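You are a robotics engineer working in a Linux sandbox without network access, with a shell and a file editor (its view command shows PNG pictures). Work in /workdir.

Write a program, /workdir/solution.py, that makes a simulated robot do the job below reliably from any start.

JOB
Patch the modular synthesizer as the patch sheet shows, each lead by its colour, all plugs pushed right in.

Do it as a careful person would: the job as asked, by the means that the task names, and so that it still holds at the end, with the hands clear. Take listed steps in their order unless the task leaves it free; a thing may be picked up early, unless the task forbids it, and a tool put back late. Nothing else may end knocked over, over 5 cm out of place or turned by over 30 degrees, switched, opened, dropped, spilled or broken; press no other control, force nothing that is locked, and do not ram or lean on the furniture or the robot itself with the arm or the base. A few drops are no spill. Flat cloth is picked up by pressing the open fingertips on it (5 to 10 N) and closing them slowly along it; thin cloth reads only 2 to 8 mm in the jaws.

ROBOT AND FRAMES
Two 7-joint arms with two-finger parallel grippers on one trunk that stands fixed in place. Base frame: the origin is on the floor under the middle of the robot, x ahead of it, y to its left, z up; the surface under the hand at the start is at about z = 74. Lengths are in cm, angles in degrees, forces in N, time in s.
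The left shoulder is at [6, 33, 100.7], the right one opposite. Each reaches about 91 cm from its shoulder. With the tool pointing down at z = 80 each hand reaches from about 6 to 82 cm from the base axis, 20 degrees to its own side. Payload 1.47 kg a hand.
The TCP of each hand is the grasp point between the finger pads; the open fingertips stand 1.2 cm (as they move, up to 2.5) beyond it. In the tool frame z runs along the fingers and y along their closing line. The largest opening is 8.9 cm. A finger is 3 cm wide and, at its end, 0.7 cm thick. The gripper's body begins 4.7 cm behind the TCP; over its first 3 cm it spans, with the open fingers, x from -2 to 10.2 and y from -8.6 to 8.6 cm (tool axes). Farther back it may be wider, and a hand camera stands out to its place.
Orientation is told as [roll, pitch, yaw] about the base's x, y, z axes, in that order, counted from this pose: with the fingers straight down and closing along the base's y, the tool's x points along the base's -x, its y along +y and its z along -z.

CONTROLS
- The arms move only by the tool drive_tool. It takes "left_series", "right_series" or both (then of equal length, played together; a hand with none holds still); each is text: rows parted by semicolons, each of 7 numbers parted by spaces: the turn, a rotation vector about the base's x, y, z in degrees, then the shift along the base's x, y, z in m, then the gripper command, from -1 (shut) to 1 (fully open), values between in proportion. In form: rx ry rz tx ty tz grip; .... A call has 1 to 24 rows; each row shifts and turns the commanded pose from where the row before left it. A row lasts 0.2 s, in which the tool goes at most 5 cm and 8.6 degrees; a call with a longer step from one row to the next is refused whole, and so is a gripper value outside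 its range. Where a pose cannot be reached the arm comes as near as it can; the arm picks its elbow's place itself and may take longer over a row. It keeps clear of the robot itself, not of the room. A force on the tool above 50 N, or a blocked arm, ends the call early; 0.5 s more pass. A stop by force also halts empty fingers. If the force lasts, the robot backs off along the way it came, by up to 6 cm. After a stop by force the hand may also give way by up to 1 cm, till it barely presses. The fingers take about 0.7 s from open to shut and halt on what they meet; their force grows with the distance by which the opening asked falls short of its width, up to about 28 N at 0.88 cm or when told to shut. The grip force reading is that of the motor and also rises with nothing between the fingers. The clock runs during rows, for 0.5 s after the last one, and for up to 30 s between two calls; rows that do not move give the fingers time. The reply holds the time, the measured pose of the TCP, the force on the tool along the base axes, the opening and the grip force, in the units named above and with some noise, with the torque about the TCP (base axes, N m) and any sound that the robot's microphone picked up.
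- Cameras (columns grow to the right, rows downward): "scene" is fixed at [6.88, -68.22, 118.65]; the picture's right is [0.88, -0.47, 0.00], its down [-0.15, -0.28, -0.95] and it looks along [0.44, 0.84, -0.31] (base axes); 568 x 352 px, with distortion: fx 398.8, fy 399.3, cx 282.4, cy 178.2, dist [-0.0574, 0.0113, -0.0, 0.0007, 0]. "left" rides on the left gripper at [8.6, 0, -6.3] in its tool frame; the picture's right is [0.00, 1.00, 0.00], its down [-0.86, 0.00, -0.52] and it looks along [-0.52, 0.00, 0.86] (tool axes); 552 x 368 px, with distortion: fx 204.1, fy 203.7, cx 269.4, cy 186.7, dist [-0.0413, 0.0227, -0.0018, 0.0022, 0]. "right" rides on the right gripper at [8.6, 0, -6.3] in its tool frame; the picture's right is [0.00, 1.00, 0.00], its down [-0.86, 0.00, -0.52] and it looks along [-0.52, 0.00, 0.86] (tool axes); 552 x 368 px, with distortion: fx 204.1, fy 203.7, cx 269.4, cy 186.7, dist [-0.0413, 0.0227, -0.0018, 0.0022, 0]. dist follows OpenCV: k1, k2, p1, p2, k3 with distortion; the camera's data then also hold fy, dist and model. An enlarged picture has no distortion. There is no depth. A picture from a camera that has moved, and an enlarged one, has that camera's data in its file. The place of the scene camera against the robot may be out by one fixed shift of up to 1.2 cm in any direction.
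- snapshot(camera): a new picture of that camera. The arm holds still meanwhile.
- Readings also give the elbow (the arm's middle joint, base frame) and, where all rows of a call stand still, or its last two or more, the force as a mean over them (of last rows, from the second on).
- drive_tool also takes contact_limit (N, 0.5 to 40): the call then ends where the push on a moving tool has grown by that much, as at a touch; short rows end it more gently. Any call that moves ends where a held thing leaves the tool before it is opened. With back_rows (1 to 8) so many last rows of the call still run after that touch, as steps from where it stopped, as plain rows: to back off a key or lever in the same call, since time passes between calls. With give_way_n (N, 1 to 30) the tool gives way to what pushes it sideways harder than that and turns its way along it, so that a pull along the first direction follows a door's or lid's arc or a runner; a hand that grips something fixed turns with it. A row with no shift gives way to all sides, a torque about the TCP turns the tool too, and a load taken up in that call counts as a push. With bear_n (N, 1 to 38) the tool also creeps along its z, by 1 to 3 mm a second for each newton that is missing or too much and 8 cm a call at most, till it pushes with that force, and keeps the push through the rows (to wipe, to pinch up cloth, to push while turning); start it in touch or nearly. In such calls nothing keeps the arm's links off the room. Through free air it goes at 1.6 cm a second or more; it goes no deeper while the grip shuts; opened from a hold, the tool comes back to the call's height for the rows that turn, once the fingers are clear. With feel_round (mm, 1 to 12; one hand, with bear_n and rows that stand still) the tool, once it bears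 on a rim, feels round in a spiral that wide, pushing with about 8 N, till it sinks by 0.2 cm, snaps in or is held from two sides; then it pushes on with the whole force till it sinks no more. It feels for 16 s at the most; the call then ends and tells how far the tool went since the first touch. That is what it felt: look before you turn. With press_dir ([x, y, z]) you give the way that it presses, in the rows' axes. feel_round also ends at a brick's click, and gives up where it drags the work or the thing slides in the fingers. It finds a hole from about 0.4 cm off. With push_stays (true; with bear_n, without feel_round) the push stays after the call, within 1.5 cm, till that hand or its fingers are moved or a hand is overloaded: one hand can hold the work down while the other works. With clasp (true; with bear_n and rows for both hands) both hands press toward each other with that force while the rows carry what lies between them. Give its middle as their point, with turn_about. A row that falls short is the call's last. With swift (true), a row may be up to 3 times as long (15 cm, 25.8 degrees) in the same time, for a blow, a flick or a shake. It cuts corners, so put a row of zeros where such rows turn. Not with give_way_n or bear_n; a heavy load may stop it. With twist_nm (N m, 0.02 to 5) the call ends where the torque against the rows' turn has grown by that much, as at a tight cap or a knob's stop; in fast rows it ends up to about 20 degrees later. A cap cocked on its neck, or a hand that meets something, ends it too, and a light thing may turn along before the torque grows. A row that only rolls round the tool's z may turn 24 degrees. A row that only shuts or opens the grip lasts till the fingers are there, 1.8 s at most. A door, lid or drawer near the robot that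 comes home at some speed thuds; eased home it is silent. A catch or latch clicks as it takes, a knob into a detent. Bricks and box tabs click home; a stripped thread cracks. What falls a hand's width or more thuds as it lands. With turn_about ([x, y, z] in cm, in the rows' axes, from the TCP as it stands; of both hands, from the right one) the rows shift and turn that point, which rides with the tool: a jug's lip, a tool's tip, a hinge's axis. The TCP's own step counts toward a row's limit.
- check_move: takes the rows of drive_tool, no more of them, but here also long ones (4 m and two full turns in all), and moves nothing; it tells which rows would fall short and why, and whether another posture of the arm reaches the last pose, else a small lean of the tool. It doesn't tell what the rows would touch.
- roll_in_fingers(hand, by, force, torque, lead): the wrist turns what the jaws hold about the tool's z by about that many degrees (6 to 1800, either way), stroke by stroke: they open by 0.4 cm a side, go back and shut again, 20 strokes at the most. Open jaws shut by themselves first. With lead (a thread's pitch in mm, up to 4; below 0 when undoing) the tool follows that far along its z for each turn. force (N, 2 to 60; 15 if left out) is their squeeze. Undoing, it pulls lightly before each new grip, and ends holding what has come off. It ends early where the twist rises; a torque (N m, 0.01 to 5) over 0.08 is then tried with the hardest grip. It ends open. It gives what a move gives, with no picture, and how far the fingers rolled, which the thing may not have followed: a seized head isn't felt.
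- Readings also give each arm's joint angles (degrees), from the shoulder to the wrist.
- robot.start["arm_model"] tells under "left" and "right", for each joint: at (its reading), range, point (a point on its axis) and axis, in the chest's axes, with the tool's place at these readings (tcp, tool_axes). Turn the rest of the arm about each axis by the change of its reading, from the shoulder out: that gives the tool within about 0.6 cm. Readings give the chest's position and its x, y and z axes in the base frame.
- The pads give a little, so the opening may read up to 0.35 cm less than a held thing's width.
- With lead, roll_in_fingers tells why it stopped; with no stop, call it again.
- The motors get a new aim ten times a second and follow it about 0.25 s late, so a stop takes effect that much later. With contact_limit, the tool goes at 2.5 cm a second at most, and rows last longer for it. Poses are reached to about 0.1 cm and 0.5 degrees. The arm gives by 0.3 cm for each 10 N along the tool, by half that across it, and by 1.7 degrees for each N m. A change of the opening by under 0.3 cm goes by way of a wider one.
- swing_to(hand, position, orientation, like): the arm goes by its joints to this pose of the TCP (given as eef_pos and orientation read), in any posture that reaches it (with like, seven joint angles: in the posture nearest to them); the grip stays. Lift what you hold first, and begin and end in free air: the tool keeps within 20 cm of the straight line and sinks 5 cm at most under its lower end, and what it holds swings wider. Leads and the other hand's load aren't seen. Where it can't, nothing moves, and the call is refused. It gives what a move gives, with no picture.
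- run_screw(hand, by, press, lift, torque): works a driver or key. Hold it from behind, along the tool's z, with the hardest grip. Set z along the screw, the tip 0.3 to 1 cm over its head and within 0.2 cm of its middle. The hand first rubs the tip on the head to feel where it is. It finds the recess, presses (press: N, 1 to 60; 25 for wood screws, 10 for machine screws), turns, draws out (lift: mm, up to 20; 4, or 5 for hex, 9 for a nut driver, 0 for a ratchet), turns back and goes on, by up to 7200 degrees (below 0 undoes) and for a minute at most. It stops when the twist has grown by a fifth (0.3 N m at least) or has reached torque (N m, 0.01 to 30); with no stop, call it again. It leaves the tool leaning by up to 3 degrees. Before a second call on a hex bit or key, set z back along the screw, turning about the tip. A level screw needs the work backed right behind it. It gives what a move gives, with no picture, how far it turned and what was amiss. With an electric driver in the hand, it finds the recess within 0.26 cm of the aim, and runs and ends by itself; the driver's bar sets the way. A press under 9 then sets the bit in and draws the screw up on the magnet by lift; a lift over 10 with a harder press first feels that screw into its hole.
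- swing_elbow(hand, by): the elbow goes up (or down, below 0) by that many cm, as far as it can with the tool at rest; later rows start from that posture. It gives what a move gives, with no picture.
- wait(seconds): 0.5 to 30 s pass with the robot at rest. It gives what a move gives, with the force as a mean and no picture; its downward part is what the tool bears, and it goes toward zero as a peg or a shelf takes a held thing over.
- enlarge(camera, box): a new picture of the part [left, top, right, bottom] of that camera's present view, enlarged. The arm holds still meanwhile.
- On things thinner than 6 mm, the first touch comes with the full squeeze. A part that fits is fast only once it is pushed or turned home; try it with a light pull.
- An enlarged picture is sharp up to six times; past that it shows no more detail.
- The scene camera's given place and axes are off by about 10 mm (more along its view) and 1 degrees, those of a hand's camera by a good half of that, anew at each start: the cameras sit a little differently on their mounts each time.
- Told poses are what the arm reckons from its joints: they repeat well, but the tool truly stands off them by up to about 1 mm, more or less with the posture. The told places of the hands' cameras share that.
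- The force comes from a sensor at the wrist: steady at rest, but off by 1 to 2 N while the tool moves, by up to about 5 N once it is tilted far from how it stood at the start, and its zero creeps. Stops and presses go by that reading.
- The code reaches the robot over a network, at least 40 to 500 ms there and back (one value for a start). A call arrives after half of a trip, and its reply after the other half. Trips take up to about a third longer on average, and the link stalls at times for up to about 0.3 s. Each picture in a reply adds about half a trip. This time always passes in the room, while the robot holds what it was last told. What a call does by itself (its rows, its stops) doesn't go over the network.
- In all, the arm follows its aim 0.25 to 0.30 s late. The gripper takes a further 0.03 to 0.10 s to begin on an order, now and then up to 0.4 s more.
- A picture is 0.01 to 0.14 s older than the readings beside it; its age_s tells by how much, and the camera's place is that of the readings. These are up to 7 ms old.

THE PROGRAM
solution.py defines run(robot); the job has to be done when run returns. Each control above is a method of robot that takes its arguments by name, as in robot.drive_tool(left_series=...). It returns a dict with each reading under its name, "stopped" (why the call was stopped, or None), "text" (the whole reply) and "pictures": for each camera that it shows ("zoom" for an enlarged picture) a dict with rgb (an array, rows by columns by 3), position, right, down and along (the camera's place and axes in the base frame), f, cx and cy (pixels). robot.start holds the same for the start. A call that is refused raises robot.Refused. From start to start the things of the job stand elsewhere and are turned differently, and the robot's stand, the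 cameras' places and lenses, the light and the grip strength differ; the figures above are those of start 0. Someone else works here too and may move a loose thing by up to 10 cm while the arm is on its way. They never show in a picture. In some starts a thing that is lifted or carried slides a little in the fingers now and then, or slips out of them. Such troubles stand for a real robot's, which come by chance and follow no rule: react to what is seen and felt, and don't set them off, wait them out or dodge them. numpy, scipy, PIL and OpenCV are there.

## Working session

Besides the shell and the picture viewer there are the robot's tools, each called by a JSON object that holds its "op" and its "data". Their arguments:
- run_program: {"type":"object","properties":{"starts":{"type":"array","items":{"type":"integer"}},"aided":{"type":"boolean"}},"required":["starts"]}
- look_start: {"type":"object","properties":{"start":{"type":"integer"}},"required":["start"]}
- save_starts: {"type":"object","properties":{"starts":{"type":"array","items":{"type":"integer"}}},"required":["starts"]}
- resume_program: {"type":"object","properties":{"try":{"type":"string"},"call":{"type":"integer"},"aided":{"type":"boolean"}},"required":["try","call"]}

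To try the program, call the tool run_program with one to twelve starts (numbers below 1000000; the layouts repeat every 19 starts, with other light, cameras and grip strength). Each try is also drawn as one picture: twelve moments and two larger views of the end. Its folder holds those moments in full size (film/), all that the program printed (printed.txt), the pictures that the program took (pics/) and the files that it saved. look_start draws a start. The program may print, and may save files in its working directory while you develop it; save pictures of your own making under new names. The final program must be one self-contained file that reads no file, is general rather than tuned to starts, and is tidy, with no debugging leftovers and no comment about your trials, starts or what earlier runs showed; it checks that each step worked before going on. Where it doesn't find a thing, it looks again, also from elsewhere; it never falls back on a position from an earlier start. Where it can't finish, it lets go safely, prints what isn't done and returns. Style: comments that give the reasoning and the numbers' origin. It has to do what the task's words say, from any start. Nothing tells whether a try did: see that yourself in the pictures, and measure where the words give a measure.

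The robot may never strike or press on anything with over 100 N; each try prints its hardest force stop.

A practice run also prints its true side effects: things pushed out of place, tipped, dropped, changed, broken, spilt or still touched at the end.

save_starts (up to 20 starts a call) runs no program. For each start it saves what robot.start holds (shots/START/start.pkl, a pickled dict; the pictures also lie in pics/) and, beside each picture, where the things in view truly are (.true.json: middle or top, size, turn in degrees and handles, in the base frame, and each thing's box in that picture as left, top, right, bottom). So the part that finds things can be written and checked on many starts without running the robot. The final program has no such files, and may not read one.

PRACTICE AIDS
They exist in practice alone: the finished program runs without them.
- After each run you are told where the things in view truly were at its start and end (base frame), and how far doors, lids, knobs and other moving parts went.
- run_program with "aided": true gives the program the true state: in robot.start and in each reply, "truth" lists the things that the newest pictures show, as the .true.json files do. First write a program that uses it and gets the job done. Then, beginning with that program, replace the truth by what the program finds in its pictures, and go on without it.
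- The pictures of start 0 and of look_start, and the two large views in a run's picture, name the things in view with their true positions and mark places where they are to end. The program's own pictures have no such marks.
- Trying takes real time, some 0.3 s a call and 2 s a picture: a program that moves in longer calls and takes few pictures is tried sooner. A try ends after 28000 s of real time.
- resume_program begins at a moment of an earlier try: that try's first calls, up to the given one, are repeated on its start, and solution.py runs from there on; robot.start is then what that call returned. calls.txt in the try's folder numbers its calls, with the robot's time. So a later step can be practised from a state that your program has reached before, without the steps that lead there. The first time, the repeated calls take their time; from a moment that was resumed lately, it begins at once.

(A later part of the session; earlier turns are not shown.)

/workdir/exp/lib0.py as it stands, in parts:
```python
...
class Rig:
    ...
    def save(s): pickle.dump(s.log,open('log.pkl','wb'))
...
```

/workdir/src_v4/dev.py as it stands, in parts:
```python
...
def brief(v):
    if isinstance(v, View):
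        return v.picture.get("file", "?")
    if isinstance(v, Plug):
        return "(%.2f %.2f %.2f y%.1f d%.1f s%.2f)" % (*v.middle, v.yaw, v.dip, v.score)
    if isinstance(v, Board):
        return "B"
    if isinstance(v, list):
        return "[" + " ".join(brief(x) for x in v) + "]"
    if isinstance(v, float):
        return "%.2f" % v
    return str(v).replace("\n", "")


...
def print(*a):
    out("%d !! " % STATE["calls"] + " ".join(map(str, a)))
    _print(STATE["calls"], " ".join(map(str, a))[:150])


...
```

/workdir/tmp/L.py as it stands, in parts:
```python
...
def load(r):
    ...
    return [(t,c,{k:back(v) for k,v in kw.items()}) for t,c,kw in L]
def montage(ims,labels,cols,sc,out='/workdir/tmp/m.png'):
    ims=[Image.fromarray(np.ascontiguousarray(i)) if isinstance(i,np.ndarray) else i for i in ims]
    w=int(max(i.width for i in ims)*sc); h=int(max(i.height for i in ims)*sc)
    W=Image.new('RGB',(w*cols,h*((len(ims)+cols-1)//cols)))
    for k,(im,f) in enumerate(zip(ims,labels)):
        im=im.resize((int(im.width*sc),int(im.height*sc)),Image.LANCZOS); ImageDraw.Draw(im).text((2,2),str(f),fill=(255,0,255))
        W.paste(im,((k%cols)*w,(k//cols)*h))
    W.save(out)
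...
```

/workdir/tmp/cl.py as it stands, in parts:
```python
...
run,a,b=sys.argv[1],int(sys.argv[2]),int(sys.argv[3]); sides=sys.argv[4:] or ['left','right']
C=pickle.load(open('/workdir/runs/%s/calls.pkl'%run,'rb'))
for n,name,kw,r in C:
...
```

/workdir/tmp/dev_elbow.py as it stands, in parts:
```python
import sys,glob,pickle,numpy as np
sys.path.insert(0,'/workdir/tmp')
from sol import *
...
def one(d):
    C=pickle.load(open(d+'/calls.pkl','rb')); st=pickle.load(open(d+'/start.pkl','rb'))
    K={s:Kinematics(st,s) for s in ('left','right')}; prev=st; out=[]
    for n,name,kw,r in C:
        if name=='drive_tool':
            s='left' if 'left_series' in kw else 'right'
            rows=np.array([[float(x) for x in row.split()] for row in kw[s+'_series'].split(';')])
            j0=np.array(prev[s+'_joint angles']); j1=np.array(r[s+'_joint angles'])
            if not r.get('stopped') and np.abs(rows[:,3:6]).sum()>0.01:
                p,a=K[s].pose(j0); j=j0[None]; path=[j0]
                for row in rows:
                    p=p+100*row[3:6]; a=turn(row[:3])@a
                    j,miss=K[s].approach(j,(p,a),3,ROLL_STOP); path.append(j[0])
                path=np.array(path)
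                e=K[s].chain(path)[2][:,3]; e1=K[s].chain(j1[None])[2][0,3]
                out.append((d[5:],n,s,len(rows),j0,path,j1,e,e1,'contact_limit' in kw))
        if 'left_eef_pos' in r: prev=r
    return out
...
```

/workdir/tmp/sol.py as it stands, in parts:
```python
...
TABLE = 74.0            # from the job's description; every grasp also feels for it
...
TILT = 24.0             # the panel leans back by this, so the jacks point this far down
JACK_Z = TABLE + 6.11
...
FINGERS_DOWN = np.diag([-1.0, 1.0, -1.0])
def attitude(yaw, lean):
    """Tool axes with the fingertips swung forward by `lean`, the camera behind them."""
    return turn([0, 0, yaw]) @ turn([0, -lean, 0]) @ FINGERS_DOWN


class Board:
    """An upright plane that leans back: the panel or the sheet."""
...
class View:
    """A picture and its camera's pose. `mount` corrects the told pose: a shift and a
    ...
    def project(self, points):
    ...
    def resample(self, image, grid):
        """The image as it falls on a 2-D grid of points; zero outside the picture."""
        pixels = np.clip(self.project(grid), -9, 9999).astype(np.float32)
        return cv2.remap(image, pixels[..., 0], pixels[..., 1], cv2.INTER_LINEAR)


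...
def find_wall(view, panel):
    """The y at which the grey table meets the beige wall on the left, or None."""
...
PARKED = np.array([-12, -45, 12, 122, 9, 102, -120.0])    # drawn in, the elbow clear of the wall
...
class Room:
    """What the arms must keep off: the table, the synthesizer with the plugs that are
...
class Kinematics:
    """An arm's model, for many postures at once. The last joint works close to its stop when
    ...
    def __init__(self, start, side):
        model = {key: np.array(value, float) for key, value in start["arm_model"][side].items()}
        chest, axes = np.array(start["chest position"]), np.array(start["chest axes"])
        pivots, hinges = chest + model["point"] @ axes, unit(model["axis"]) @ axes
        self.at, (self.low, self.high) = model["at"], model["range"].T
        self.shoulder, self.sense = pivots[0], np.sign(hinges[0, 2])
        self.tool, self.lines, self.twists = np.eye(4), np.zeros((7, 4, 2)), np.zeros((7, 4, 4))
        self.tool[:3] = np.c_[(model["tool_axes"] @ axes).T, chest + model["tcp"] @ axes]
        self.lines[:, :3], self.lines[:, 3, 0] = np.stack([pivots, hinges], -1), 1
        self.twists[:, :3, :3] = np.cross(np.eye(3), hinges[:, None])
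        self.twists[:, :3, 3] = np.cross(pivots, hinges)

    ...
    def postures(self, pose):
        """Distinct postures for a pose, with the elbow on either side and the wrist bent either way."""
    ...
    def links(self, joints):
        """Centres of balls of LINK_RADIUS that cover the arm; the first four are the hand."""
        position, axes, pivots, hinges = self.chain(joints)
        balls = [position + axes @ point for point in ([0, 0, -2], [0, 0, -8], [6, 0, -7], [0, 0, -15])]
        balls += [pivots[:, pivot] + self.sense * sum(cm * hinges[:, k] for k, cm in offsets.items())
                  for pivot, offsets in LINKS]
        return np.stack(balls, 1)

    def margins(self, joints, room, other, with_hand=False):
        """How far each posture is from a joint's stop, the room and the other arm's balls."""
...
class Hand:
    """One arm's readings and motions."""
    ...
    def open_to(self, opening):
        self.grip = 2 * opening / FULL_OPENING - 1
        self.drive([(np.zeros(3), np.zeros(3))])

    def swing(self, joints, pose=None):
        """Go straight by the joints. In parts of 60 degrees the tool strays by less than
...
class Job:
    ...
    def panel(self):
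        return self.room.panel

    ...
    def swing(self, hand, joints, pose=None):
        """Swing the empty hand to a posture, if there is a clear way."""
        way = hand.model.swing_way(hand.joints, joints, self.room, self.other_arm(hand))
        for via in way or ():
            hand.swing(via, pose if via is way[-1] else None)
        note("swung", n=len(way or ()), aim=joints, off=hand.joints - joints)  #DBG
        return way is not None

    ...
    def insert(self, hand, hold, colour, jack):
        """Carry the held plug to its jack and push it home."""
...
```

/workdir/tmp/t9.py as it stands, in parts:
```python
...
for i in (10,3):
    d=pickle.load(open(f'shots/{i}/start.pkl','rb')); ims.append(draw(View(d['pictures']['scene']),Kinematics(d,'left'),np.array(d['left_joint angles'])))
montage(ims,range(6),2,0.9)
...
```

```bash
cd /workdir && cat > tmp/de2.py <<'E'
import pickle,numpy as np,sys
np.set_printoptions(precision=0,suppress=True,linewidth=200)
R=[r for r in pickle.load(open('tmp/elbow.pkl','rb')) if not (r[0]=='031_start95' and r[1]>215)]
dev=np.array([np.linalg.norm(r[7][-1]-r[8]) for r in R])
print(len(R),[(t,int((dev>t).sum())) for t in (1,2,4,8)])
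f=lambda a:' '.join('%d'%round(x) for x in a)
for k in np.argsort(-dev)[:24]:
    d,n,s,nr,j0,path,j1,e,e1,cl=R[k]
    print('%s %d %s r%d%s dev %.1f'%(d.replace('_start','.'),n,s[0],nr,'c'*cl,dev[k]),f(j0),'->',f(path[-1]),'| real',f(j1),'| elb',f(e[-1]),',',f(e1),'| maxJ7 %d'%np.abs(path[:,6]).max())
E
python3 tmp/de2.py
```

```text
3193 [(1, 204), (2, 97), (4, 26), (8, 7)]
027.15 311 r r4 dev 22.0 -47 18 64 105 -11 81 -159 -> -98 24 133 135 -26 58 -131 | real -30 -30 55 136 25 57 -172 | elb 9 -42 129 , -2 -23 128 | maxJ7 163
027.3 242 r r2 dev 11.8 -26 -63 71 160 70 48 165 -> -31 -57 72 166 78 41 150 | real -17 -37 58 169 59 21 160 | elb -12 -17 118 , -8 -24 126 | maxJ7 164
031.98 250 r r2 dev 10.5 -26 -61 71 160 68 46 165 -> -30 -55 72 166 77 39 150 | real -18 -37 59 168 60 21 159 | elb -11 -17 119 , -7 -24 126 | maxJ7 165
031.98 244 r r2 dev 10.0 -25 -60 71 160 68 45 165 -> -30 -54 71 166 77 38 149 | real -18 -37 59 168 60 21 159 | elb -11 -17 119 , -7 -24 126 | maxJ7 165
027.3 265 r r2 dev 10.0 -25 -61 71 160 68 46 166 -> -29 -54 71 166 76 38 150 | real -18 -37 59 168 59 21 160 | elb -11 -18 119 , -7 -24 126 | maxJ7 166
027.3 236 r r2 dev 8.4 -26 -60 70 159 67 46 165 -> -30 -54 70 166 75 39 151 | real -20 -40 60 168 61 24 159 | elb -11 -17 120 , -8 -23 125 | maxJ7 165
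031.95 215 l r5 dev 8.3 -42 -51 63 135 49 71 156 -> -49 -76 69 113 70 95 173 | real -42 -60 75 118 57 80 175 | elb -9 9 109 , -9 13 117 | maxJ7 172
027.3 259 r r2 dev 7.0 -25 -58 69 159 66 45 165 -> -29 -51 69 166 73 37 151 | real -21 -40 61 167 61 25 159 | elb -11 -18 120 , -8 -23 125 | maxJ7 165
027.17 231 r r4 dev 6.7 -71 -42 75 119 39 92 172 -> -56 -96 55 133 71 112 172 | real -49 -84 60 133 64 100 176 | elb -7 -6 100 , -9 -8 106 | maxJ7 172
031.107 277 l r12c dev 6.5 53 7 -20 117 9 51 136 -> 101 72 -101 100 70 98 170 | real 103 58 -91 101 58 85 176 | elb 6 5 111 , 6 8 116 | maxJ7 170
031.109 254 r r6c dev 6.3 -38 -32 62 153 47 40 144 -> -67 -73 79 128 69 88 171 | real -64 -60 82 129 62 77 175 | elb 0 -6 111 , 0 -8 116 | maxJ7 171
027.15 27 l r5 dev 6.1 -74 -56 53 144 46 73 154 -> -81 -80 65 124 68 97 171 | real -75 -68 68 124 60 86 176 | elb 6 4 108 , 4 6 114 | maxJ7 170
031.100 78 l r5 dev 5.8 -68 -54 62 136 50 73 155 -> -75 -80 67 115 72 98 171 | real -70 -68 73 116 63 87 175 | elb 3 4 108 , 2 6 113 | maxJ7 171
031.109 180 r r6 dev 5.7 -34 58 108 124 -58 79 -154 -> -28 87 115 101 -82 106 -173 | real -32 75 106 102 -72 94 -176 | elb 34 -42 105 , 32 -44 110 | maxJ7 172
027.17 75 l r5 dev 5.6 -59 -69 45 153 46 82 148 -> -58 -83 59 135 64 98 170 | real -53 -73 61 135 58 89 175 | elb -5 6 107 , -7 8 112 | maxJ7 170
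027.13 187 r r5 dev 5.2 -38 49 110 128 -49 71 -158 -> -30 82 112 106 -77 101 -173 | real -34 72 106 107 -68 91 -175 | elb 33 -43 107 , 32 -44 111 | maxJ7 172
031.98 457 r r4c dev 5.1 -58 -24 81 137 31 51 175 -> -88 -26 103 120 31 57 174 | real -85 -37 97 119 42 63 166 | elb 11 -19 126 , 10 -15 124 | maxJ7 175
027.2 30 l r4 dev 4.9 49 41 -58 76 32 95 171 -> 115 18 -117 128 21 54 165 | real 104 28 -110 127 32 59 156 | elb 7 25 129 , 8 20 128 | maxJ7 171
031.102 230 l r5c dev 4.8 -32 -40 78 145 51 44 170 -> -70 -77 82 112 74 93 173 | real -68 -66 87 113 67 84 175 | elb 1 5 108 , 1 6 113 | maxJ7 172
027.13 45 l r4c dev 4.8 -54 -35 77 140 41 58 175 -> -77 -31 92 125 37 60 175 | real -77 -41 89 124 46 66 169 | elb 8 17 126 , 7 13 123 | maxJ7 175
027.13 210 l r15c dev 4.8 -1 -10 39 136 20 44 126 -> -67 -78 71 118 70 101 172 | real -63 -68 75 119 64 92 175 | elb -1 5 108 , -1 7 113 | maxJ7 172
031.101 28 l r6 dev 4.6 -84 -55 60 138 49 74 154 -> -89 -77 68 118 69 95 172 | real -86 -68 71 119 62 87 175 | elb 10 5 109 , 9 6 113 | maxJ7 172
031.98 267 r r2 dev 4.5 -24 -58 70 160 67 43 167 -> -28 -51 70 167 75 35 151 | real -20 -45 65 166 62 29 165 | elb -11 -18 120 , -11 -22 123 | maxJ7 166
031.96 442 r r5 dev 4.4 19 -36 21 149 9 58 -151 -> 16 -51 -11 159 -10 64 -173 | real 25 -54 -20 158 -18 66 -166 | elb -13 -39 123 , -12 -43 122 | maxJ7 172
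```

```bash
cd /workdir && cat > tmp/body.py <<'E'
import sys,glob,pickle,numpy as np
sys.path.insert(0,'/workdir/tmp')
from sol import *
np.set_printoptions(precision=0,suppress=True,linewidth=200)
st=pickle.load(open('runs/031_start95/start.pkl','rb'))
K={s:Kinematics(st,s) for s in ('left','right')}
def rep(tag,s,j,jo):
    o='left' if s=='right' else 'right'
    b=K[s].links(np.array(j,float)[None])[0]; ob=K[o].links(np.array(jo,float)[None])[0]
    D=cdist(b,ob); i,k=np.unravel_index(D.argmin(),D.shape)
    print(tag,'other: %.1f (%d,%d)'%(D.min(),i,k),end=' ')
    base=np.array([K[s].shoulder*[1,1,0]+[0,0,z] for z in (78,84,90,96,101)])
    D=cdist(b[[0,1,2,3,9,10,11,12,13,14]],np.r_[base,b[4:7]]); i,k=np.unravel_index(D.argmin(),D.shape)
    print('own: %.1f (%d,%d)'%(D.min(),i,k))
    print('   ',' '.join('%d:(%d %d %d)'%(i,*np.round(p)) for i,p in enumerate(b)))
for run,n,s in (('027_start17',231,'right'),('031_start95',215,'left'),('031_start98',267,'right'),('031_start98',250,'right'),('027_start3',242,'right')):
    C={c[0]:c[3] for c in pickle.load(open('runs/%s/calls.pkl'%run,'rb'))}
    o='left' if s=='right' else 'right'
    rep('%s %d'%(run,n),s,C[n][s+'_joint angles'],C[n][o+'_joint angles'])
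P=[-8.4,-44.4,10.2,122.1,7.8,101.6,-117.9]
for j in ([-21.0,-56.9,42.8,138.9,43.6,75.5,-50.2],[-28.1,-62.7,62.6,136.1,57.2,65.4,-16.7],[-30.9,-56.4,84.5,141.3,67.9,44.0,-9.0]): rep('98 path','left',j,P)
rep('ok 109','right',[-64,-60,82,129,62,77,175],P)
rep('ok 27.15','left',[-75,-68,68,124,60,86,176],P)
rep('ok 27.17','left',[-53,-73,61,135,58,89,175],P)
rep('parked R','right',P,P)
E
python3 tmp/body.py
```

```text
027_start17 231 other: 27.1 (10,5) own: 18.9 (5,6)
    0:(33 -7 98) 1:(33 -7 104) 2:(27 -7 102) 3:(32 -7 111) 4:(12 -27 101) 5:(4 -18 102) 6:(-7 -18 103) 7:(-9 -8 106) 8:(-12 -11 113) 9:(-1 -6 119) 10:(2 -3 113) 11:(12 -6 117) 12:(22 -10 120) 13:(23 -6 120) 14:(30 -7 122)
031_start95 215 other: 18.4 (14,2) own: 21.2 (5,6)
    0:(33 -6 98) 1:(32 -6 104) 2:(27 -4 103) 3:(31 -5 111) 4:(12 27 101) 5:(3 20 107) 6:(-7 21 111) 7:(-9 13 117) 8:(-7 17 123) 9:(2 7 126) 10:(1 3 121) 11:(13 2 120) 12:(24 1 120) 13:(23 -3 120) 14:(30 -5 122)
031_start98 267 other: 41.4 (10,5) own: 11.2 (5,6)
    0:(36 -18 88) 1:(33 -18 94) 2:(28 -19 90) 3:(31 -18 100) 4:(9 -25 101) 5:(0 -22 110) 6:(-7 -28 115) 7:(-11 -22 123) 8:(-7 -27 128) 9:(5 -21 124) 10:(2 -17 119) 11:(11 -19 112) 12:(19 -21 105) 13:(20 -17 106) 14:(26 -19 110)
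031_start98 250 other: 44.4 (10,5) own: 11.2 (5,6)
    0:(36 -21 87) 1:(34 -21 92) 2:(29 -21 89) 3:(31 -21 99) 4:(9 -25 101) 5:(1 -23 111) 6:(-5 -29 117) 7:(-7 -24 126) 8:(-4 -29 130) 9:(8 -24 125) 10:(5 -19 121) 11:(13 -21 112) 12:(20 -24 104) 13:(21 -20 105) 14:(27 -22 109)
027_start3 242 other: 44.7 (10,5) own: 11.1 (5,6)
    0:(36 -21 87) 1:(34 -21 92) 2:(29 -22 89) 3:(31 -21 99) 4:(8 -25 101) 5:(1 -23 111) 6:(-6 -29 117) 7:(-8 -24 126) 8:(-4 -29 130) 9:(8 -24 125) 10:(5 -19 121) 11:(12 -22 112) 12:(20 -24 104) 13:(20 -20 105) 14:(27 -22 109)
98 path other: 31.3 (2,2) own: 19.2 (5,6)
    0:(33 10 106) 1:(31 11 112) 2:(35 6 113) 3:(30 12 119) 4:(9 25 101) 5:(-1 22 108) 6:(-10 27 112) 7:(-14 22 120) 8:(-13 28 124) 9:(-2 22 130) 10:(-2 16 126) 11:(9 17 126) 12:(20 18 125) 13:(20 14 126) 14:(27 14 129)
98 path other: 27.4 (14,2) own: 18.1 (5,6)
    0:(34 1 101) 1:(32 2 107) 2:(37 -1 108) 3:(29 3 113) 4:(10 25 101) 5:(0 20 107) 6:(-10 25 110) 7:(-14 17 116) 8:(-13 22 122) 9:(-3 13 126) 10:(-3 9 120) 11:(9 9 120) 12:(20 9 119) 13:(19 5 119) 14:(26 4 123)
98 path other: 27.0 (14,2) own: 16.0 (5,6)
    0:(34 -1 90) 1:(32 0 95) 2:(38 -2 97) 3:(30 1 102) 4:(10 26 101) 5:(1 21 108) 6:(-8 24 112) 7:(-12 16 117) 8:(-9 19 124) 9:(1 10 122) 10:(-1 7 116) 11:(9 7 111) 12:(20 7 107) 13:(19 3 107) 14:(25 2 112)
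ok 109 other: 30.4 (10,2) own: 18.8 (5,6)
    0:(42 -10 89) 1:(42 -10 95) 2:(36 -9 94) 3:(42 -10 102) 4:(14 -29 101) 5:(8 -19 107) 6:(-2 -17 111) 7:(0 -8 116) 8:(0 -12 122) 9:(13 -8 123) 10:(14 -4 117) 11:(24 -8 114) 12:(34 -13 112) 13:(35 -9 112) 14:(42 -10 113)
ok 27.15 other: 29.6 (10,2) own: 20.3 (5,6)
    0:(47 19 99) 1:(47 18 105) 2:(41 16 103) 3:(46 18 112) 4:(14 31 101) 5:(11 19 106) 6:(1 15 108) 7:(4 6 114) 8:(2 9 120) 9:(15 8 124) 10:(17 5 118) 11:(27 11 119) 12:(36 18 120) 13:(37 14 120) 14:(44 17 123)
ok 27.17 other: 30.8 (10,5) own: 18.5 (5,6)
    0:(38 13 99) 1:(37 13 105) 2:(31 12 103) 3:(36 13 111) 4:(13 28 101) 5:(5 18 105) 6:(-6 18 107) 7:(-7 8 112) 8:(-9 12 118) 9:(4 8 123) 10:(6 5 117) 11:(16 10 119) 12:(26 14 120) 13:(27 10 120) 14:(34 12 122)
parked R other: 45.8 (2,2) own: 21.9 (5,7)
    0:(29 -28 117) 1:(29 -28 123) 2:(26 -23 122) 3:(29 -28 130) 4:(7 -25 101) 5:(-2 -24 110) 6:(-8 -31 115) 7:(-11 -30 125) 8:(-11 -37 126) 9:(-1 -36 136) 10:(0 -29 135) 11:(11 -31 137) 12:(21 -32 140) 13:(21 -28 140) 14:(29 -28 141)
```

```bash
cd /workdir && cat > tmp/body2.py <<'E'
import sys,glob,pickle,numpy as np
sys.path.insert(0,'/workdir/tmp')
from sol import *
np.set_printoptions(precision=0,suppress=True,linewidth=200)
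st=pickle.load(open('runs/031_start95/start.pkl','rb'))
K={s:Kinematics(st,s) for s in ('left','right')}
T,JL,JR=[],[],[]
for f in sorted(glob.glob('runs/*/calls.pkl')):
    for n,name,kw,r in pickle.load(open(f,'rb')):
        if 'left_eef_pos' in r and not ('031_start95' in f and n>215):
            T.append('%s:%d'%(f[5:-10].replace('_start','.'),n)); JL.append(r['left_joint angles']); JR.append(r['right_joint angles'])
JL,JR=np.array(JL),np.array(JR); L,R=K['left'].links(JL),K['right'].links(JR)
pickle.dump((T,JL,JR,L,R),open('tmp/post.pkl','wb'))
D=np.linalg.norm(L[:,:,None]-R[:,None],axis=-1); m=D.reshape(len(T),-1).min(1)
print(len(T)); seen=set()
for k in np.argsort(m):
    if T[k].split(':')[0] in seen: continue
    seen.add(T[k].split(':')[0]); i,j=np.unravel_index(D[k].argmin(),D[k].shape)
    print(T[k],'%.1f'%m[k],i,j,L[k,i],R[k,j])
    if len(seen)>9: break
import matplotlib; matplotlib.use('Agg'); import matplotlib.pyplot as plt
fig,ax=plt.subplots(1,3,figsize=(17,6))
for B,sg,c in ((L,1,'b'),(R,-1,'r')):
    P=B[:,[6,7,8,9,10]].reshape(-1,3); P=P[sg*P[:,1]<24]
    ax[0].scatter(P[:,0],P[:,1],s=2,c=P[:,2],vmin=100,vmax=130); ax[1].scatter(P[:,1],P[:,2],s=2,c=P[:,0],vmin=-16,vmax=16)
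    Q=P[np.abs(P[:,1])<12]; ax[2].scatter(Q[:,0],Q[:,2],s=3,c=c)
for a,t in zip(ax,('x-y','y-z','x-z |y|<12')): a.set_title(t); a.grid(); a.set_aspect('equal')
plt.tight_layout(); plt.savefig('tmp/m.png',dpi=75)
E
python3 tmp/body2.py
```

```text
7976
031.101:423 14.9 14 2 [ 33. -10. 124.] [ 26. -23. 122.]
031.107:313 15.2 2 14 [ 26.  23. 122.] [ 37.  13. 119.]
031.99:16 15.3 1 14 [ 37.  13. 121.] [ 39.  -2. 119.]
031.98:427 15.3 2 1 [ 26.  23. 122.] [ 33.   9. 121.]
027.9:222 15.5 14 2 [ 24.  -7. 122.] [ 26. -23. 122.]
027.3:18 15.8 14 2 [ 30.  -8. 119.] [ 26. -23. 122.]
028.15:152 16.8 2 14 [ 26.  23. 122.] [ 35.  12. 113.]
027.17:176 16.9 14 2 [ 29.  -6. 122.] [ 26. -23. 122.]
027.10:306 17.0 14 2 [ 37. -10. 122.] [ 26. -23. 122.]
027.11:156 17.1 0 14 [ 29.  28. 117.] [ 35.  15. 109.]Traceback (most recent call last):
  File "/workdir/tmp/body2.py", line 21, in <module>
    import matplotlib; matplotlib.use('Agg'); import matplotlib.pyplot as plt
    ^^^^^^^^^^^^^^^^^
ModuleNotFoundError: No module named 'matplotlib'
```

View /workdir/tmp/m.png

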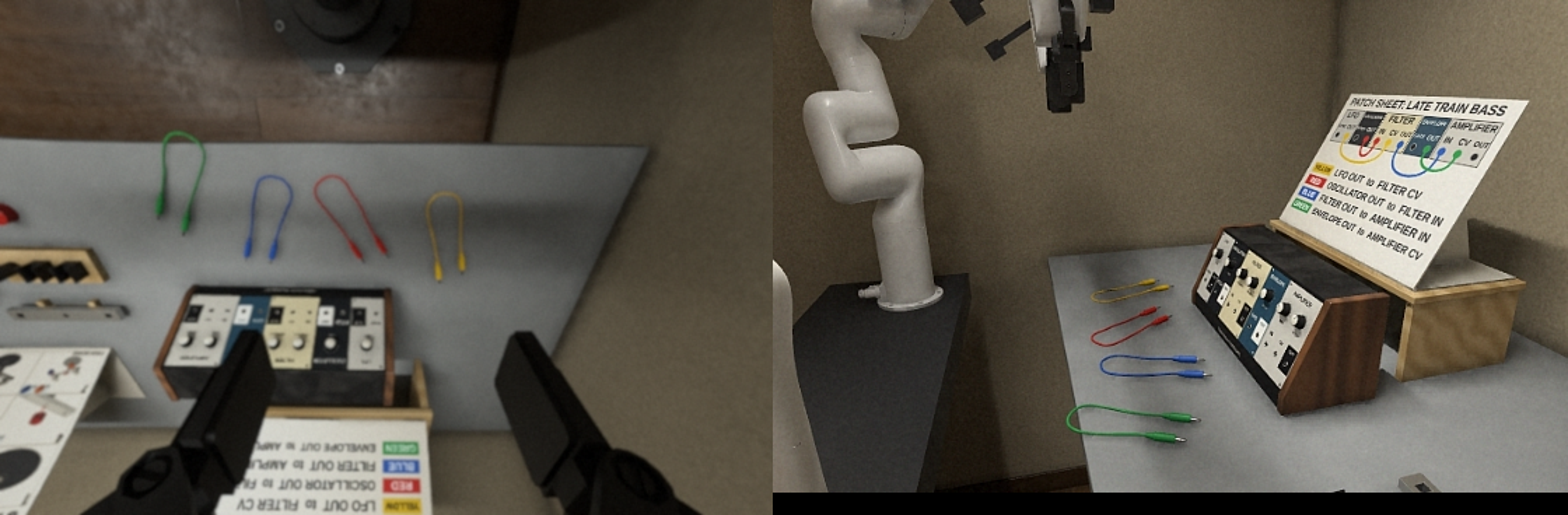

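```bash
cd /workdir && cat > tmp/probe1.py <<'E'
import re
def show(tag,r):
    print(tag,[l[:260] for l in r['text'].split('\n') if not l.startswith(('left_','right_','clock','chest')) and 'allow a turn' not in l],r.get('left_joint angles') or '',r.get('left_elbow') or '')
def ser(rows): return ';'.join(' '.join('%.5f'%v for v in (*a,*(np.array(b)/100),-0.48)) for a,b in rows)
def run(robot):
    for name,row in (('back',((0,0,0),(1.4,3.7,0))),('up',((0,0,0),(0,0,3))),('fwd',((0,0,0),(3,0,0))),('down',((0,0,0),(0,0,-3))),('yaw+',((0,0,8),(0,0,0))),('yaw-',((0,0,-8),(0,0,0)))):
        show(name,robot.check_move(left_series=ser([row])))
    hand=Hand(robot,'left',dict(robot.start,**{}))
    try:
        hand.swing(np.array([-42.0,-51.1,62.9,134.9,48.6,71.4,156.2])); print('swung back',hand.joints)
    except Trouble as t: print('T',t)
    hand.swing(PARKED)
    # look back at the trunk
    for pos,yaw,lean in (((38,5,125),0,-35),((38,5,115),0,-55)):
        axes=attitude(yaw,lean)
        o=Rotation.from_matrix(axes@FINGERS_DOWN).as_euler('xyz',degrees=True)
        try:
            r=robot.swing_to(hand='left',position=list(pos),orientation=o.tolist(),like=PARKED.tolist()); robot.snapshot(camera='left')
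        except robot.Refused as e: print('refused',e)
E
python3 - <<'E'
import pickle
st=pickle.load(open('/workdir/runs/031_start95/start.pkl','rb'))
s=open('/workdir/tmp/sol.py').read()
s=''.join(l for l in s.splitlines(True) if '#DBG' not in l)
p=open('/workdir/tmp/probe1.py').read()
import numpy as np
am={k:{a:np.array(b).tolist() for a,b in v.items()} for k,v in st['arm_model'].items()}
p=p.replace("    hand=Hand(","    robot.start.setdefault('arm_model',%r); robot.start.setdefault('pictures',{}); robot.start['pictures'].setdefault('left',None)\n    hand=Hand("%am)
open('/workdir/solution.py','w').write(s+p)
E
```

```text
(no output)
```

{"op": "resume_program", "data": {"try": "031_start95", "call": 215}}

```text
start 95: the program ran to its end; ended at 371 s after 11 calls; force stops 0; side effects: none; picture: runs/033_start95/film.png
truly, at the start (base frame, cm): yellow synth lead middle [41.3, 40.5, 74.3]; yellow mini plug middle [48.0, 46.1, 74.5], turned -66.0 degrees; yellow mini plug middle [50.9, 42.5, 74.5], turned -66.0 degrees; red synth lead middle [32.0, 13.6, 74.3]; red mini plug middle [41.1, 17.2, 74.5], turned -81.0 degrees; red mini plug middle [40.6, 12.7, 74.5], turned -81.0 degrees; blue synth lead middle [30.7, 1.6, 74.3]; blue mini plug middle [39.2, 3.2, 74.5], turned -94.0 degrees; blue mini plug middle [40.1, -1.2, 74.5], turned -94.0 degrees; green synth lead middle [42.2, -18.5, 74.3]; green mini plug middle [51.9, -19.5, 74.5], turned -109.0 degrees; green mini plug middle [49.4, -23.3, 74.5], turned -109.0 degrees; amplifier offset knob middle [51.7, -1.0, 85.9], turned to 25.0 degrees (shut -140.0, open 140.0); amplifier gain knob middle [51.8, 3.2, 85.9], turned to -40.0 degrees (shut -140.0, open 140.0); envelope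 decay knob middle [52.0, 8.6, 85.9], turned to 70.0 degrees (shut -140.0, open 140.0); filter resonance knob middle [52.1, 14.0, 85.9], turned to 25.0 degrees (shut -140.0, open 140.0)
truly, at the end (base frame, cm): yellow synth lead middle [43.7, 21.4, 79.2]; yellow mini plug middle [49.3, 16.2, 80.6], turned -69.0 degrees; yellow mini plug middle [49.6, 28.2, 80.6], turned -91.0 degrees; red synth lead middle [40.8, 21.0, 81.2]; red mini plug middle [49.5, 22.2, 80.6], turned -85.0 degrees; red mini plug middle [49.4, 19.2, 80.6], turned -107.0 degrees; blue synth lead middle [30.7, 1.6, 74.3]; blue mini plug middle [39.2, 3.2, 74.5], turned -94.0 degrees; blue mini plug middle [40.1, -1.2, 74.5], turned -94.0 degrees; green synth lead middle [42.2, -18.5, 74.3]; green mini plug middle [51.9, -19.5, 74.5], turned -109.0 degrees; green mini plug middle [49.4, -23.3, 74.5], turned -109.0 degrees; amplifier gain knob middle [51.8, 3.2, 85.9], turned to -40.0 degrees (shut -140.0, open 140.0); envelope decay knob middle [52.0, 8.6, 85.9], turned to 70.0 degrees (shut -140.0, open 140.0); amplifier offset knob middle [51.7, -1.0, 85.9], turned to 25.0 degrees (shut -140.0, open 140.0); filter resonance knob middle [52.1, 14.0, 85.9], turned to 25.0 degrees (shut -140.0, open 140.0)
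truly, parts that move: amplifier offset knob turns from -140 (shut) to 140 (open) degrees: 25 at the start, 25 to 25 on the way, 25 at the end; amplifier gain knob turns from -140 (shut) to 140 (open) degrees: -40 at the start, -40 to -40 on the way, -40 at the end; envelope decay knob turns from -140 (shut) to 140 (open) degrees: 70 at the start, 70 to 70 on the way, 70 at the end; filter resonance knob turns from -140 (shut) to 140 (open) degrees: 25 at the start, 25 to 25 on the way, 25 at the end; lfo rate knob turns from -140 (shut) to 140 (open) degrees: -40 at the start, -40 to -40 on the way, -40 at the end; oscillator tune knob turns from -140 (shut) to 140 (open) degrees: 25 at the start, 25 to 25 on the way, 25 at the end; filter frequency knob turns from -140 (shut) to 140 (open) degrees: -40 at the start, -40 to -40 on the way, -40 at the end
back ['every row is in reach']  
up ["left hand would fall short: row 1 (row 1: the arm would meet the robot's body; short by 2.7 cm and 0.0 degrees; another posture of the arm reaches the last pose)"]  
fwd ['every row is in reach']  
down ['every row is in reach']  
yaw+ ["left hand would fall short: row 1 (row 1: the arm would meet the robot's body; short by 0.0 cm and 8.0 degrees; another posture of the arm reaches the last pose)"]  
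yaw- ['every row is in reach']  
swung back [-43.4 -53.3  63.1 134.6  50.5  73.3 154.8]
refused it found no way there; nothing moved
```

```bash
cd /workdir && ls runs/033_start95/pics | tail -4; python3 - <<'E'
from PIL import Image
import glob
f=sorted(glob.glob('/workdir/runs/033_start95/pics/*left.png'))[-1]
a=Image.open(f); a.resize((a.width*3//2,a.height*3//2)).save('/workdir/tmp/m.png'); print(f)
E
```

```text
263_left.json
263_left.png
/workdir/runs/033_start95/pics/263_left.png
```

View /workdir/tmp/m.png

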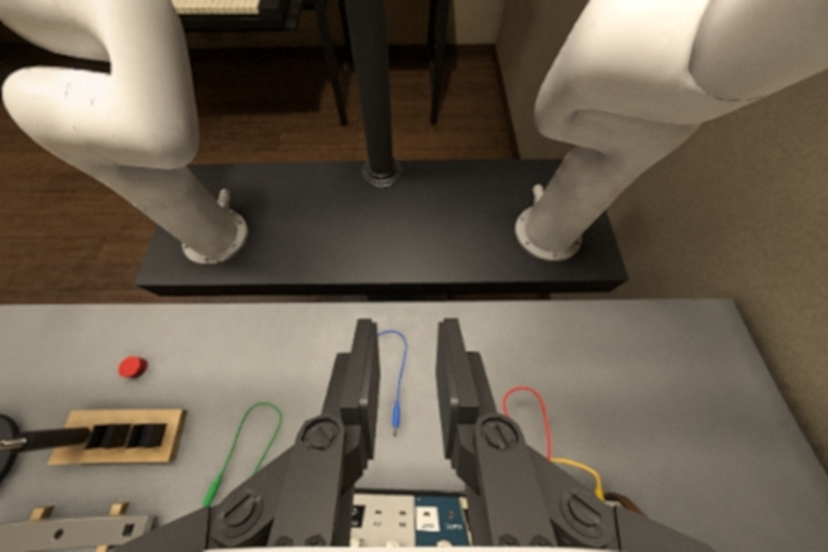

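```bash
cd /workdir && cat > tmp/probe2.py <<'E'
def run(robot):
    hand=Hand(robot,'left',dict(robot.start))
    hand.grip=1.0; hand.open_to(8.8)
    hand.swing(PARKED)
    # camera looks 31 degrees toward the tool's -x: with yaw 180 it looks back and leaning makes it look level
    for pos,yaw,lean in (((40,8,118),180,20),((40,8,122),180,45),((40,8,128),180,65),((35,20,128),205,60)):
        pose=(np.array(pos,float),attitude(yaw,lean))
        P=hand.model.postures(pose)
        room=Room(Board([52,14,JACK_Z],0,TILT),58.0)
        other=Kinematics(robot.start,'right').links(PARKED[None])[0]
        m=hand.model.margins(P,room,other,True) if len(P) else []
        if not len(P) or m.max()<0.5: print('none',pos); continue
        k=np.argmax(m-np.abs(P-hand.joints).sum(1)/300)
        try:
            hand.swing(P[k],pose); robot.snapshot(camera='left'); print(pos,hand.joints)
        except Trouble as t: print(t)
E
python3 - <<'E'
s=open('/workdir/tmp/sol.py').read()
s=''.join(l for l in s.splitlines(True) if '#DBG' not in l)
open('/workdir/solution.py','w').write(s+open('/workdir/tmp/probe2.py').read())
E
```

```text
(no output)
```

{"op": "run_program", "data": {"starts": [95], "aided": true}}

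```text
start 95: the program ran to its end; ended at 10 s after 7 calls; force stops 0; side effects: none; picture: runs/034_start95/film.png
truly, at the start (base frame, cm): yellow synth lead middle [41.3, 40.5, 74.3]; yellow mini plug middle [48.0, 46.1, 74.5], turned -66.0 degrees; yellow mini plug middle [50.9, 42.5, 74.5], turned -66.0 degrees; red synth lead middle [32.0, 13.6, 74.3]; red mini plug middle [41.1, 17.2, 74.5], turned -81.0 degrees; red mini plug middle [40.6, 12.7, 74.5], turned -81.0 degrees; blue synth lead middle [30.7, 1.6, 74.3]; blue mini plug middle [39.2, 3.2, 74.5], turned -94.0 degrees; blue mini plug middle [40.1, -1.2, 74.5], turned -94.0 degrees; green synth lead middle [42.2, -18.5, 74.3]; green mini plug middle [51.9, -19.5, 74.5], turned -109.0 degrees; green mini plug middle [49.4, -23.3, 74.5], turned -109.0 degrees; amplifier offset knob middle [51.7, -1.0, 85.9], turned to 25.0 degrees (shut -140.0, open 140.0); amplifier gain knob middle [51.8, 3.2, 85.9], turned to -40.0 degrees (shut -140.0, open 140.0); envelope decay knob middle [52.0, 8.6, 85.9], turned to 70.0 degrees (shut -140.0, open 140.0); filter resonance knob middle [52.1, 14.0, 85.9], turned to 25.0 degrees (shut -140.0, open 140.0)
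truly, at the end (base frame, cm): yellow synth lead middle [41.3, 40.5, 74.3]; yellow mini plug middle [48.0, 46.1, 74.5], turned -66.0 degrees; yellow mini plug middle [50.9, 42.5, 74.5], turned -66.0 degrees; red synth lead middle [32.0, 13.6, 74.3]; red mini plug middle [41.1, 17.2, 74.5], turned -81.0 degrees; red mini plug middle [40.6, 12.7, 74.5], turned -81.0 degrees; blue synth lead middle [30.7, 1.6, 74.3]; blue mini plug middle [39.2, 3.2, 74.5], turned -94.0 degrees; blue mini plug middle [40.1, -1.2, 74.5], turned -94.0 degrees; green synth lead middle [42.2, -18.5, 74.3]; green mini plug middle [51.9, -19.5, 74.5], turned -109.0 degrees; green mini plug middle [49.4, -23.3, 74.5], turned -109.0 degrees; amplifier offset knob middle [51.7, -1.0, 85.9], turned to 25.0 degrees (shut -140.0, open 140.0); amplifier gain knob middle [51.8, 3.2, 85.9], turned to -40.0 degrees (shut -140.0, open 140.0); envelope decay knob middle [52.0, 8.6, 85.9], turned to 70.0 degrees (shut -140.0, open 140.0); filter resonance knob middle [52.1, 14.0, 85.9], turned to 25.0 degrees (shut -140.0, open 140.0)
truly, parts that move: amplifier offset knob turns from -140 (shut) to 140 (open) degrees: 25 at the start, 25 to 25 on the way, 25 at the end; amplifier gain knob turns from -140 (shut) to 140 (open) degrees: -40 at the start, -40 to -40 on the way, -40 at the end; envelope decay knob turns from -140 (shut) to 140 (open) degrees: 70 at the start, 70 to 70 on the way, 70 at the end; filter resonance knob turns from -140 (shut) to 140 (open) degrees: 25 at the start, 25 to 25 on the way, 25 at the end
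swing_to was refused: it found no way there; nothing moved
none (40, 8, 122)
none (40, 8, 128)
(35, 20, 128) [-13.   15.2  15.7  61.3  47.8 151.1  62.3]
```

```bash
cd /workdir && cat > tmp/mast.py <<'E'
import sys,glob,json,numpy as np
sys.path.insert(0,'/workdir/tmp')
from sol import *
from PIL import Image
out=[]
for f in ('runs/033_start95/pics/263_left.png',sorted(glob.glob('runs/034_start95/pics/*left.png'))[-1]):
    p=json.load(open(f[:-3]+'json')); p['rgb']=np.array(Image.open(f).convert('RGB'))
    v=View(p); im=cv2.resize(p['rgb'],None,fx=1.5,fy=1.5)
    for x,c in ((-8,(255,0,0)),):
        for z in range(74,160,10):
            for y in (-2.5,2.5):
                q=v.project(np.array([x,y,z],float))*1.5
                cv2.circle(im,tuple(np.clip(q,-999,9999).astype(int).tolist()),2,c,-1)
            cv2.putText(im,str(z),tuple((np.clip(q,-999,9999).astype(int)+[6,0]).tolist()),0,0.4,(255,255,0))
    for y in (-33,33):
        q=v.project(np.array([6,y,74.]))*1.5; cv2.circle(im,tuple(np.clip(q,-999,9999).astype(int).tolist()),3,(0,255,0),-1)
    out.append(im)
Image.fromarray(np.hstack(out)).save('tmp/m.png')
E
python3 tmp/mast.py
```

```text
(no output)
```

View /workdir/tmp/m.png

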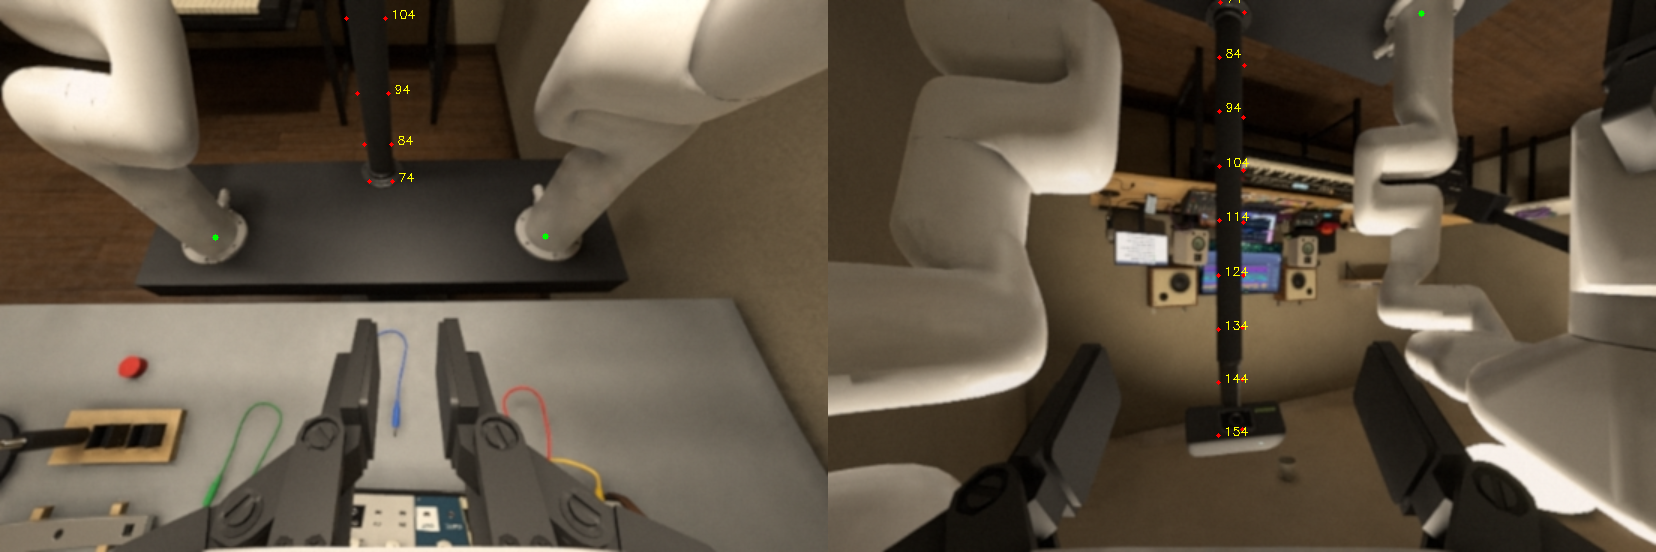

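```bash
cd /workdir && cat > tmp/body3.py <<'E'
import pickle,numpy as np
np.set_printoptions(precision=0,suppress=True,linewidth=200)
T,JL,JR,L,R=pickle.load(open('tmp/post.pkl','rb'))
T=T+T; B=np.r_[L,R]; J=np.r_[JL,JR]; sg=np.r_[np.ones(len(L)),-np.ones(len(R))]
def top(name,D,n=9):
    m=D.reshape(len(D),-1).min(1); seen=set(); o=[]
    for k in np.argsort(m):
        key=T[k].split(':')[0]
        if key in seen: continue
        seen.add(key); o.append('%s %.1f%s'%(T[k],m[k],tuple(int(x) for x in np.unravel_index(D[k].argmin(),D[k].shape))))
        if len(o)>=n: break
    print(name,'| '.join(o)); return m
M=np.linalg.norm(B[...,:2]-[-8,0],axis=-1)
for b in (7,9,10): top('mast ball %d:'%b,M[:,[b]],7)
m=M.min(1); print([(t,int((m<t).sum())) for t in (9,10,11,12,13)],len(m))
base=np.stack([np.c_[np.full(len(B),6.),33*sg,np.full(len(B),z)] for z in (80,90,100.7)],1)
own=np.concatenate([B[:,4:6],base],1)
D=np.linalg.norm(B[:,[0,1,2,3,11,12,13,14],None]-own[:,None],axis=-1)
m=top('own',D,12); print([(t,int((m<t).sum())) for t in (11.5,12,13,14)])
top('own hand',D[:,:4],6)
k=J[:,3]>160; print(np.c_[J[k,3],m[k]*10][np.argsort(-J[k,3])][::12].T)
E
python3 tmp/body3.py; cat tmp/t3.py | head -40
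```

```text
mast ball 7: 031.98:537 6.8(0,)| 031.101:264 7.5(0,)| 027.17:233 8.0(0,)| 027.13:210 9.4(0,)| 031.96:67 9.8(0,)| 027.15:29 10.6(0,)| 031.102:230 11.0(0,)
mast ball 9: 027.17:231 8.9(0,)| 031.95:215 12.1(0,)| 031.96:69 12.5(0,)| 031.101:264 12.5(0,)| 031.100:347 14.4(0,)| 027.9:231 14.6(0,)| 031.98:132 16.7(0,)
mast ball 10: 031.96:250 9.3(0,)| 031.95:215 10.0(0,)| 027.17:231 10.6(0,)| 027.9:234 11.0(0,)| 031.100:347 11.6(0,)| 031.98:131 12.6(0,)| 027.3:240 13.5(0,)
[(9, 11), (10, 21), (11, 34), (12, 46), (13, 69)] 15952
own 027.3:236 11.6(4, 1)| 031.98:267 11.6(4, 1)| 027.9:227 11.7(4, 1)| 031.100:248 11.7(4, 1)| 027.17:233 12.3(2, 0)| 027.15:29 12.3(4, 1)| 031.96:36 12.6(4, 1)| 031.102:228 13.0(4, 1)| 031.109:252 13.0(4, 1)| 031.101:30 14.0(4, 1)| 027.18:56 14.6(4, 1)| 031.95:173 15.3(4, 1)
[(11.5, 0), (12, 10), (13, 28), (14, 53)]
own hand 027.17:233 12.3(2, 0)| 031.96:67 13.4(2, 0)| 031.101:70 14.9(2, 0)| 031.109:371 18.6(3, 0)| 027.9:82 18.8(2, 0)| 027.3:245 18.8(2, 0)
[[169. 166. 164. 162. 161. 160.]
 [117. 146. 221. 192. 138. 228.]]
import sys,time,pickle; sys.path.insert(0,'tmp')
import sol; from sol import *; from truth import things; from t1 import true_panel
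sol.note=lambda *a,**k:None
WALL=[64,58.7,49,49,53.6,48.8,54.3,64,59,64,58.7,48.9,59,48.9,48.9,54,53.5,48.5,58.5]
PATCH={'yellow':[1,5],'red':[3,4],'blue':[6,9],'green':[8,10]}
class Fake:
    def __init__(s,i): s.start=pickle.load(open(f'shots/{i}/start.pkl','rb'))
def job(i):
    J=Job(Fake(i)); J.room=Room(true_panel(i),WALL[i])
    for h in('left','right'): J.readings[h+'_joint angles']=PARKED
    return J
def rate(J,c,p,j):
    hold=Hold.planned(); r=pick_route(J.room,hold,p)+J.jack_route(hold,c,p,j); hc=J.room.hand_clearance(r)
    return '%s%s'%tuple('%.0f'%m if (m:=J.margin(h,r))>0.3 else '-' for h in J.hands) if hc>=0.2 else 'xx'
if __name__=='__main__':
  for i in range(19):
    J=job(i); T=J.panel; s='%2d'%i; t=time.time()
    for c in COLOURS:
        tr=sorted([x for x in things(i) if x['name']==c+' mini plug'],key=lambda x:-x['centre'][1]); s+=' |'+c[0]
        for x in tr:
            p=Plug(np.r_[(np.array(x['centre'])-0.2*direction(x['yaw']+90))[:2],TABLE+BODY_R],x['yaw']+90,0); s+=' '+rate(J,c,p,PATCH[c][0])
        for j in PATCH[c]: J.seated[j]=c
    J.room.seated={1:'yellow'}; s+=' |B'
    for yaw in (40,70,100): s+=' '+rate(J,'yellow',Plug(T.over_table(-27,12,0.535),T.yaw+yaw,0),5)
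    J.room.seated={1:'yellow',5:'yellow',8:'green'}; s+=' |'
    for yaw in (-40,-70,-100): s+=' '+rate(J,'green',Plug(T.over_table(24,11,0.535),T.yaw+yaw,0),10)
    print(s,round(time.time()-t,1))
```

```bash
cd /workdir && cat > tmp/wall.py <<'E'
import sys,glob,json,numpy as np
sys.path.insert(0,'/workdir/tmp')
from sol import *
from PIL import Image
from multiprocessing import Pool
import pickle,os
def load(f):
    p=json.load(open(f[:-3]+'json')); p['rgb']=np.array(Image.open(f).convert('RGB')); return p
def one(f):
    vs=[View(load(f)),View(load(f.replace('left','right')))]
    b=[x for x in map(locate_panel,vs) if x is not None]
    return f,(np.r_[np.mean([x.origin[:2] for x in b],0),JACK_Z],np.mean([x.yaw for x in b])) if b else None
if __name__=='__main__':
    fs=sorted(glob.glob('shots/*/pics/000_left.png')+glob.glob('runs/031*/pics/000_left.png'))
    old=pickle.load(open('tmp/panels.pkl','rb')) if os.path.exists('tmp/panels.pkl') else {}
    old.update(Pool(4).map(one,[f for f in fs if f not in old])); pickle.dump(old,open('tmp/panels.pkl','wb'))
    rows=[]
    for f in fs:
        v=View(load(f)); panel=Board(old[f][0],old[f][1],TILT)
        x,y=panel.origin[0]+np.arange(-16,2,0.5),np.arange(20,90,0.25)
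        g=np.stack([*np.meshgrid(x,y),np.full((len(y),len(x)),TABLE)],-1)
        rgb=v.resample(v.rgb,g); rows.append(np.r_[rgb.transpose(1,0,2)[::2],np.zeros((1,len(y),3),np.uint8)])
        rgb=rgb+1.0; w=np.median(np.log(rgb[...,0]/rgb[...,2]),1); wl=find_wall(v,panel)
        k=int(((wl or 50)-20)*4); print(f.split('/')[1],wl,'%.2f %.2f'%(np.median(w[max(k-24,0):k]),np.median(w[k:k+24])),end=' | ')
    im=np.vstack(rows); Image.fromarray(im).resize((im.shape[1]*3,im.shape[0]*3//2)).save('tmp/m.png')
E
python3 tmp/wall.py
```

```text
031_start100 49.46898084624861 0.07 0.37 | 031_start101 53.004787244241726 0.11 0.39 | 031_start102 64.79111397784179 0.23 0.53 | 031_start103 57.42867277159425 0.26 0.54 | 031_start107 58.4579883551084 0.23 0.53 | 031_start109 48.69242998213885 0.02 0.30 | 031_start95 63.73269090466448 0.21 0.48 | 031_start96 57.37233301765109 0.17 0.46 | 031_start98 47.309279231555166 0.20 0.48 | 031_start99 27.199168334213773 0.05 0.03 | 0 64.65333180793735 0.07 0.36 | 1 57.282412672127194 0.15 0.44 | 10 60.422162411459205 0.19 0.48 | 11 48.43562554212484 0.14 0.43 | 12 59.33470195713904 0.07 0.33 | 13 48.52795874853545 0.11 0.40 | 14 49.089145433795935 0.20 0.47 | 15 54.53241638431027 0.21 0.49 | 16 53.564930316134465 0.14 0.41 | 17 49.12638895014508 0.22 0.51 | 18 59.44657920688703 0.09 0.38 | 2 48.00465095834167 0.21 0.49 | 3 49.772253361829684 0.13 0.41 | 4 55.55932944898956 0.14 0.43 | 5 47.34093261868867 0.13 0.40 | 6 52.97642613627252 0.11 0.39 | 7 63.71241434638905 0.21 0.49 | 8 57.8204702202804 0.11 0.42 | 9 64.70000852103554 0.07 0.34 | 
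```

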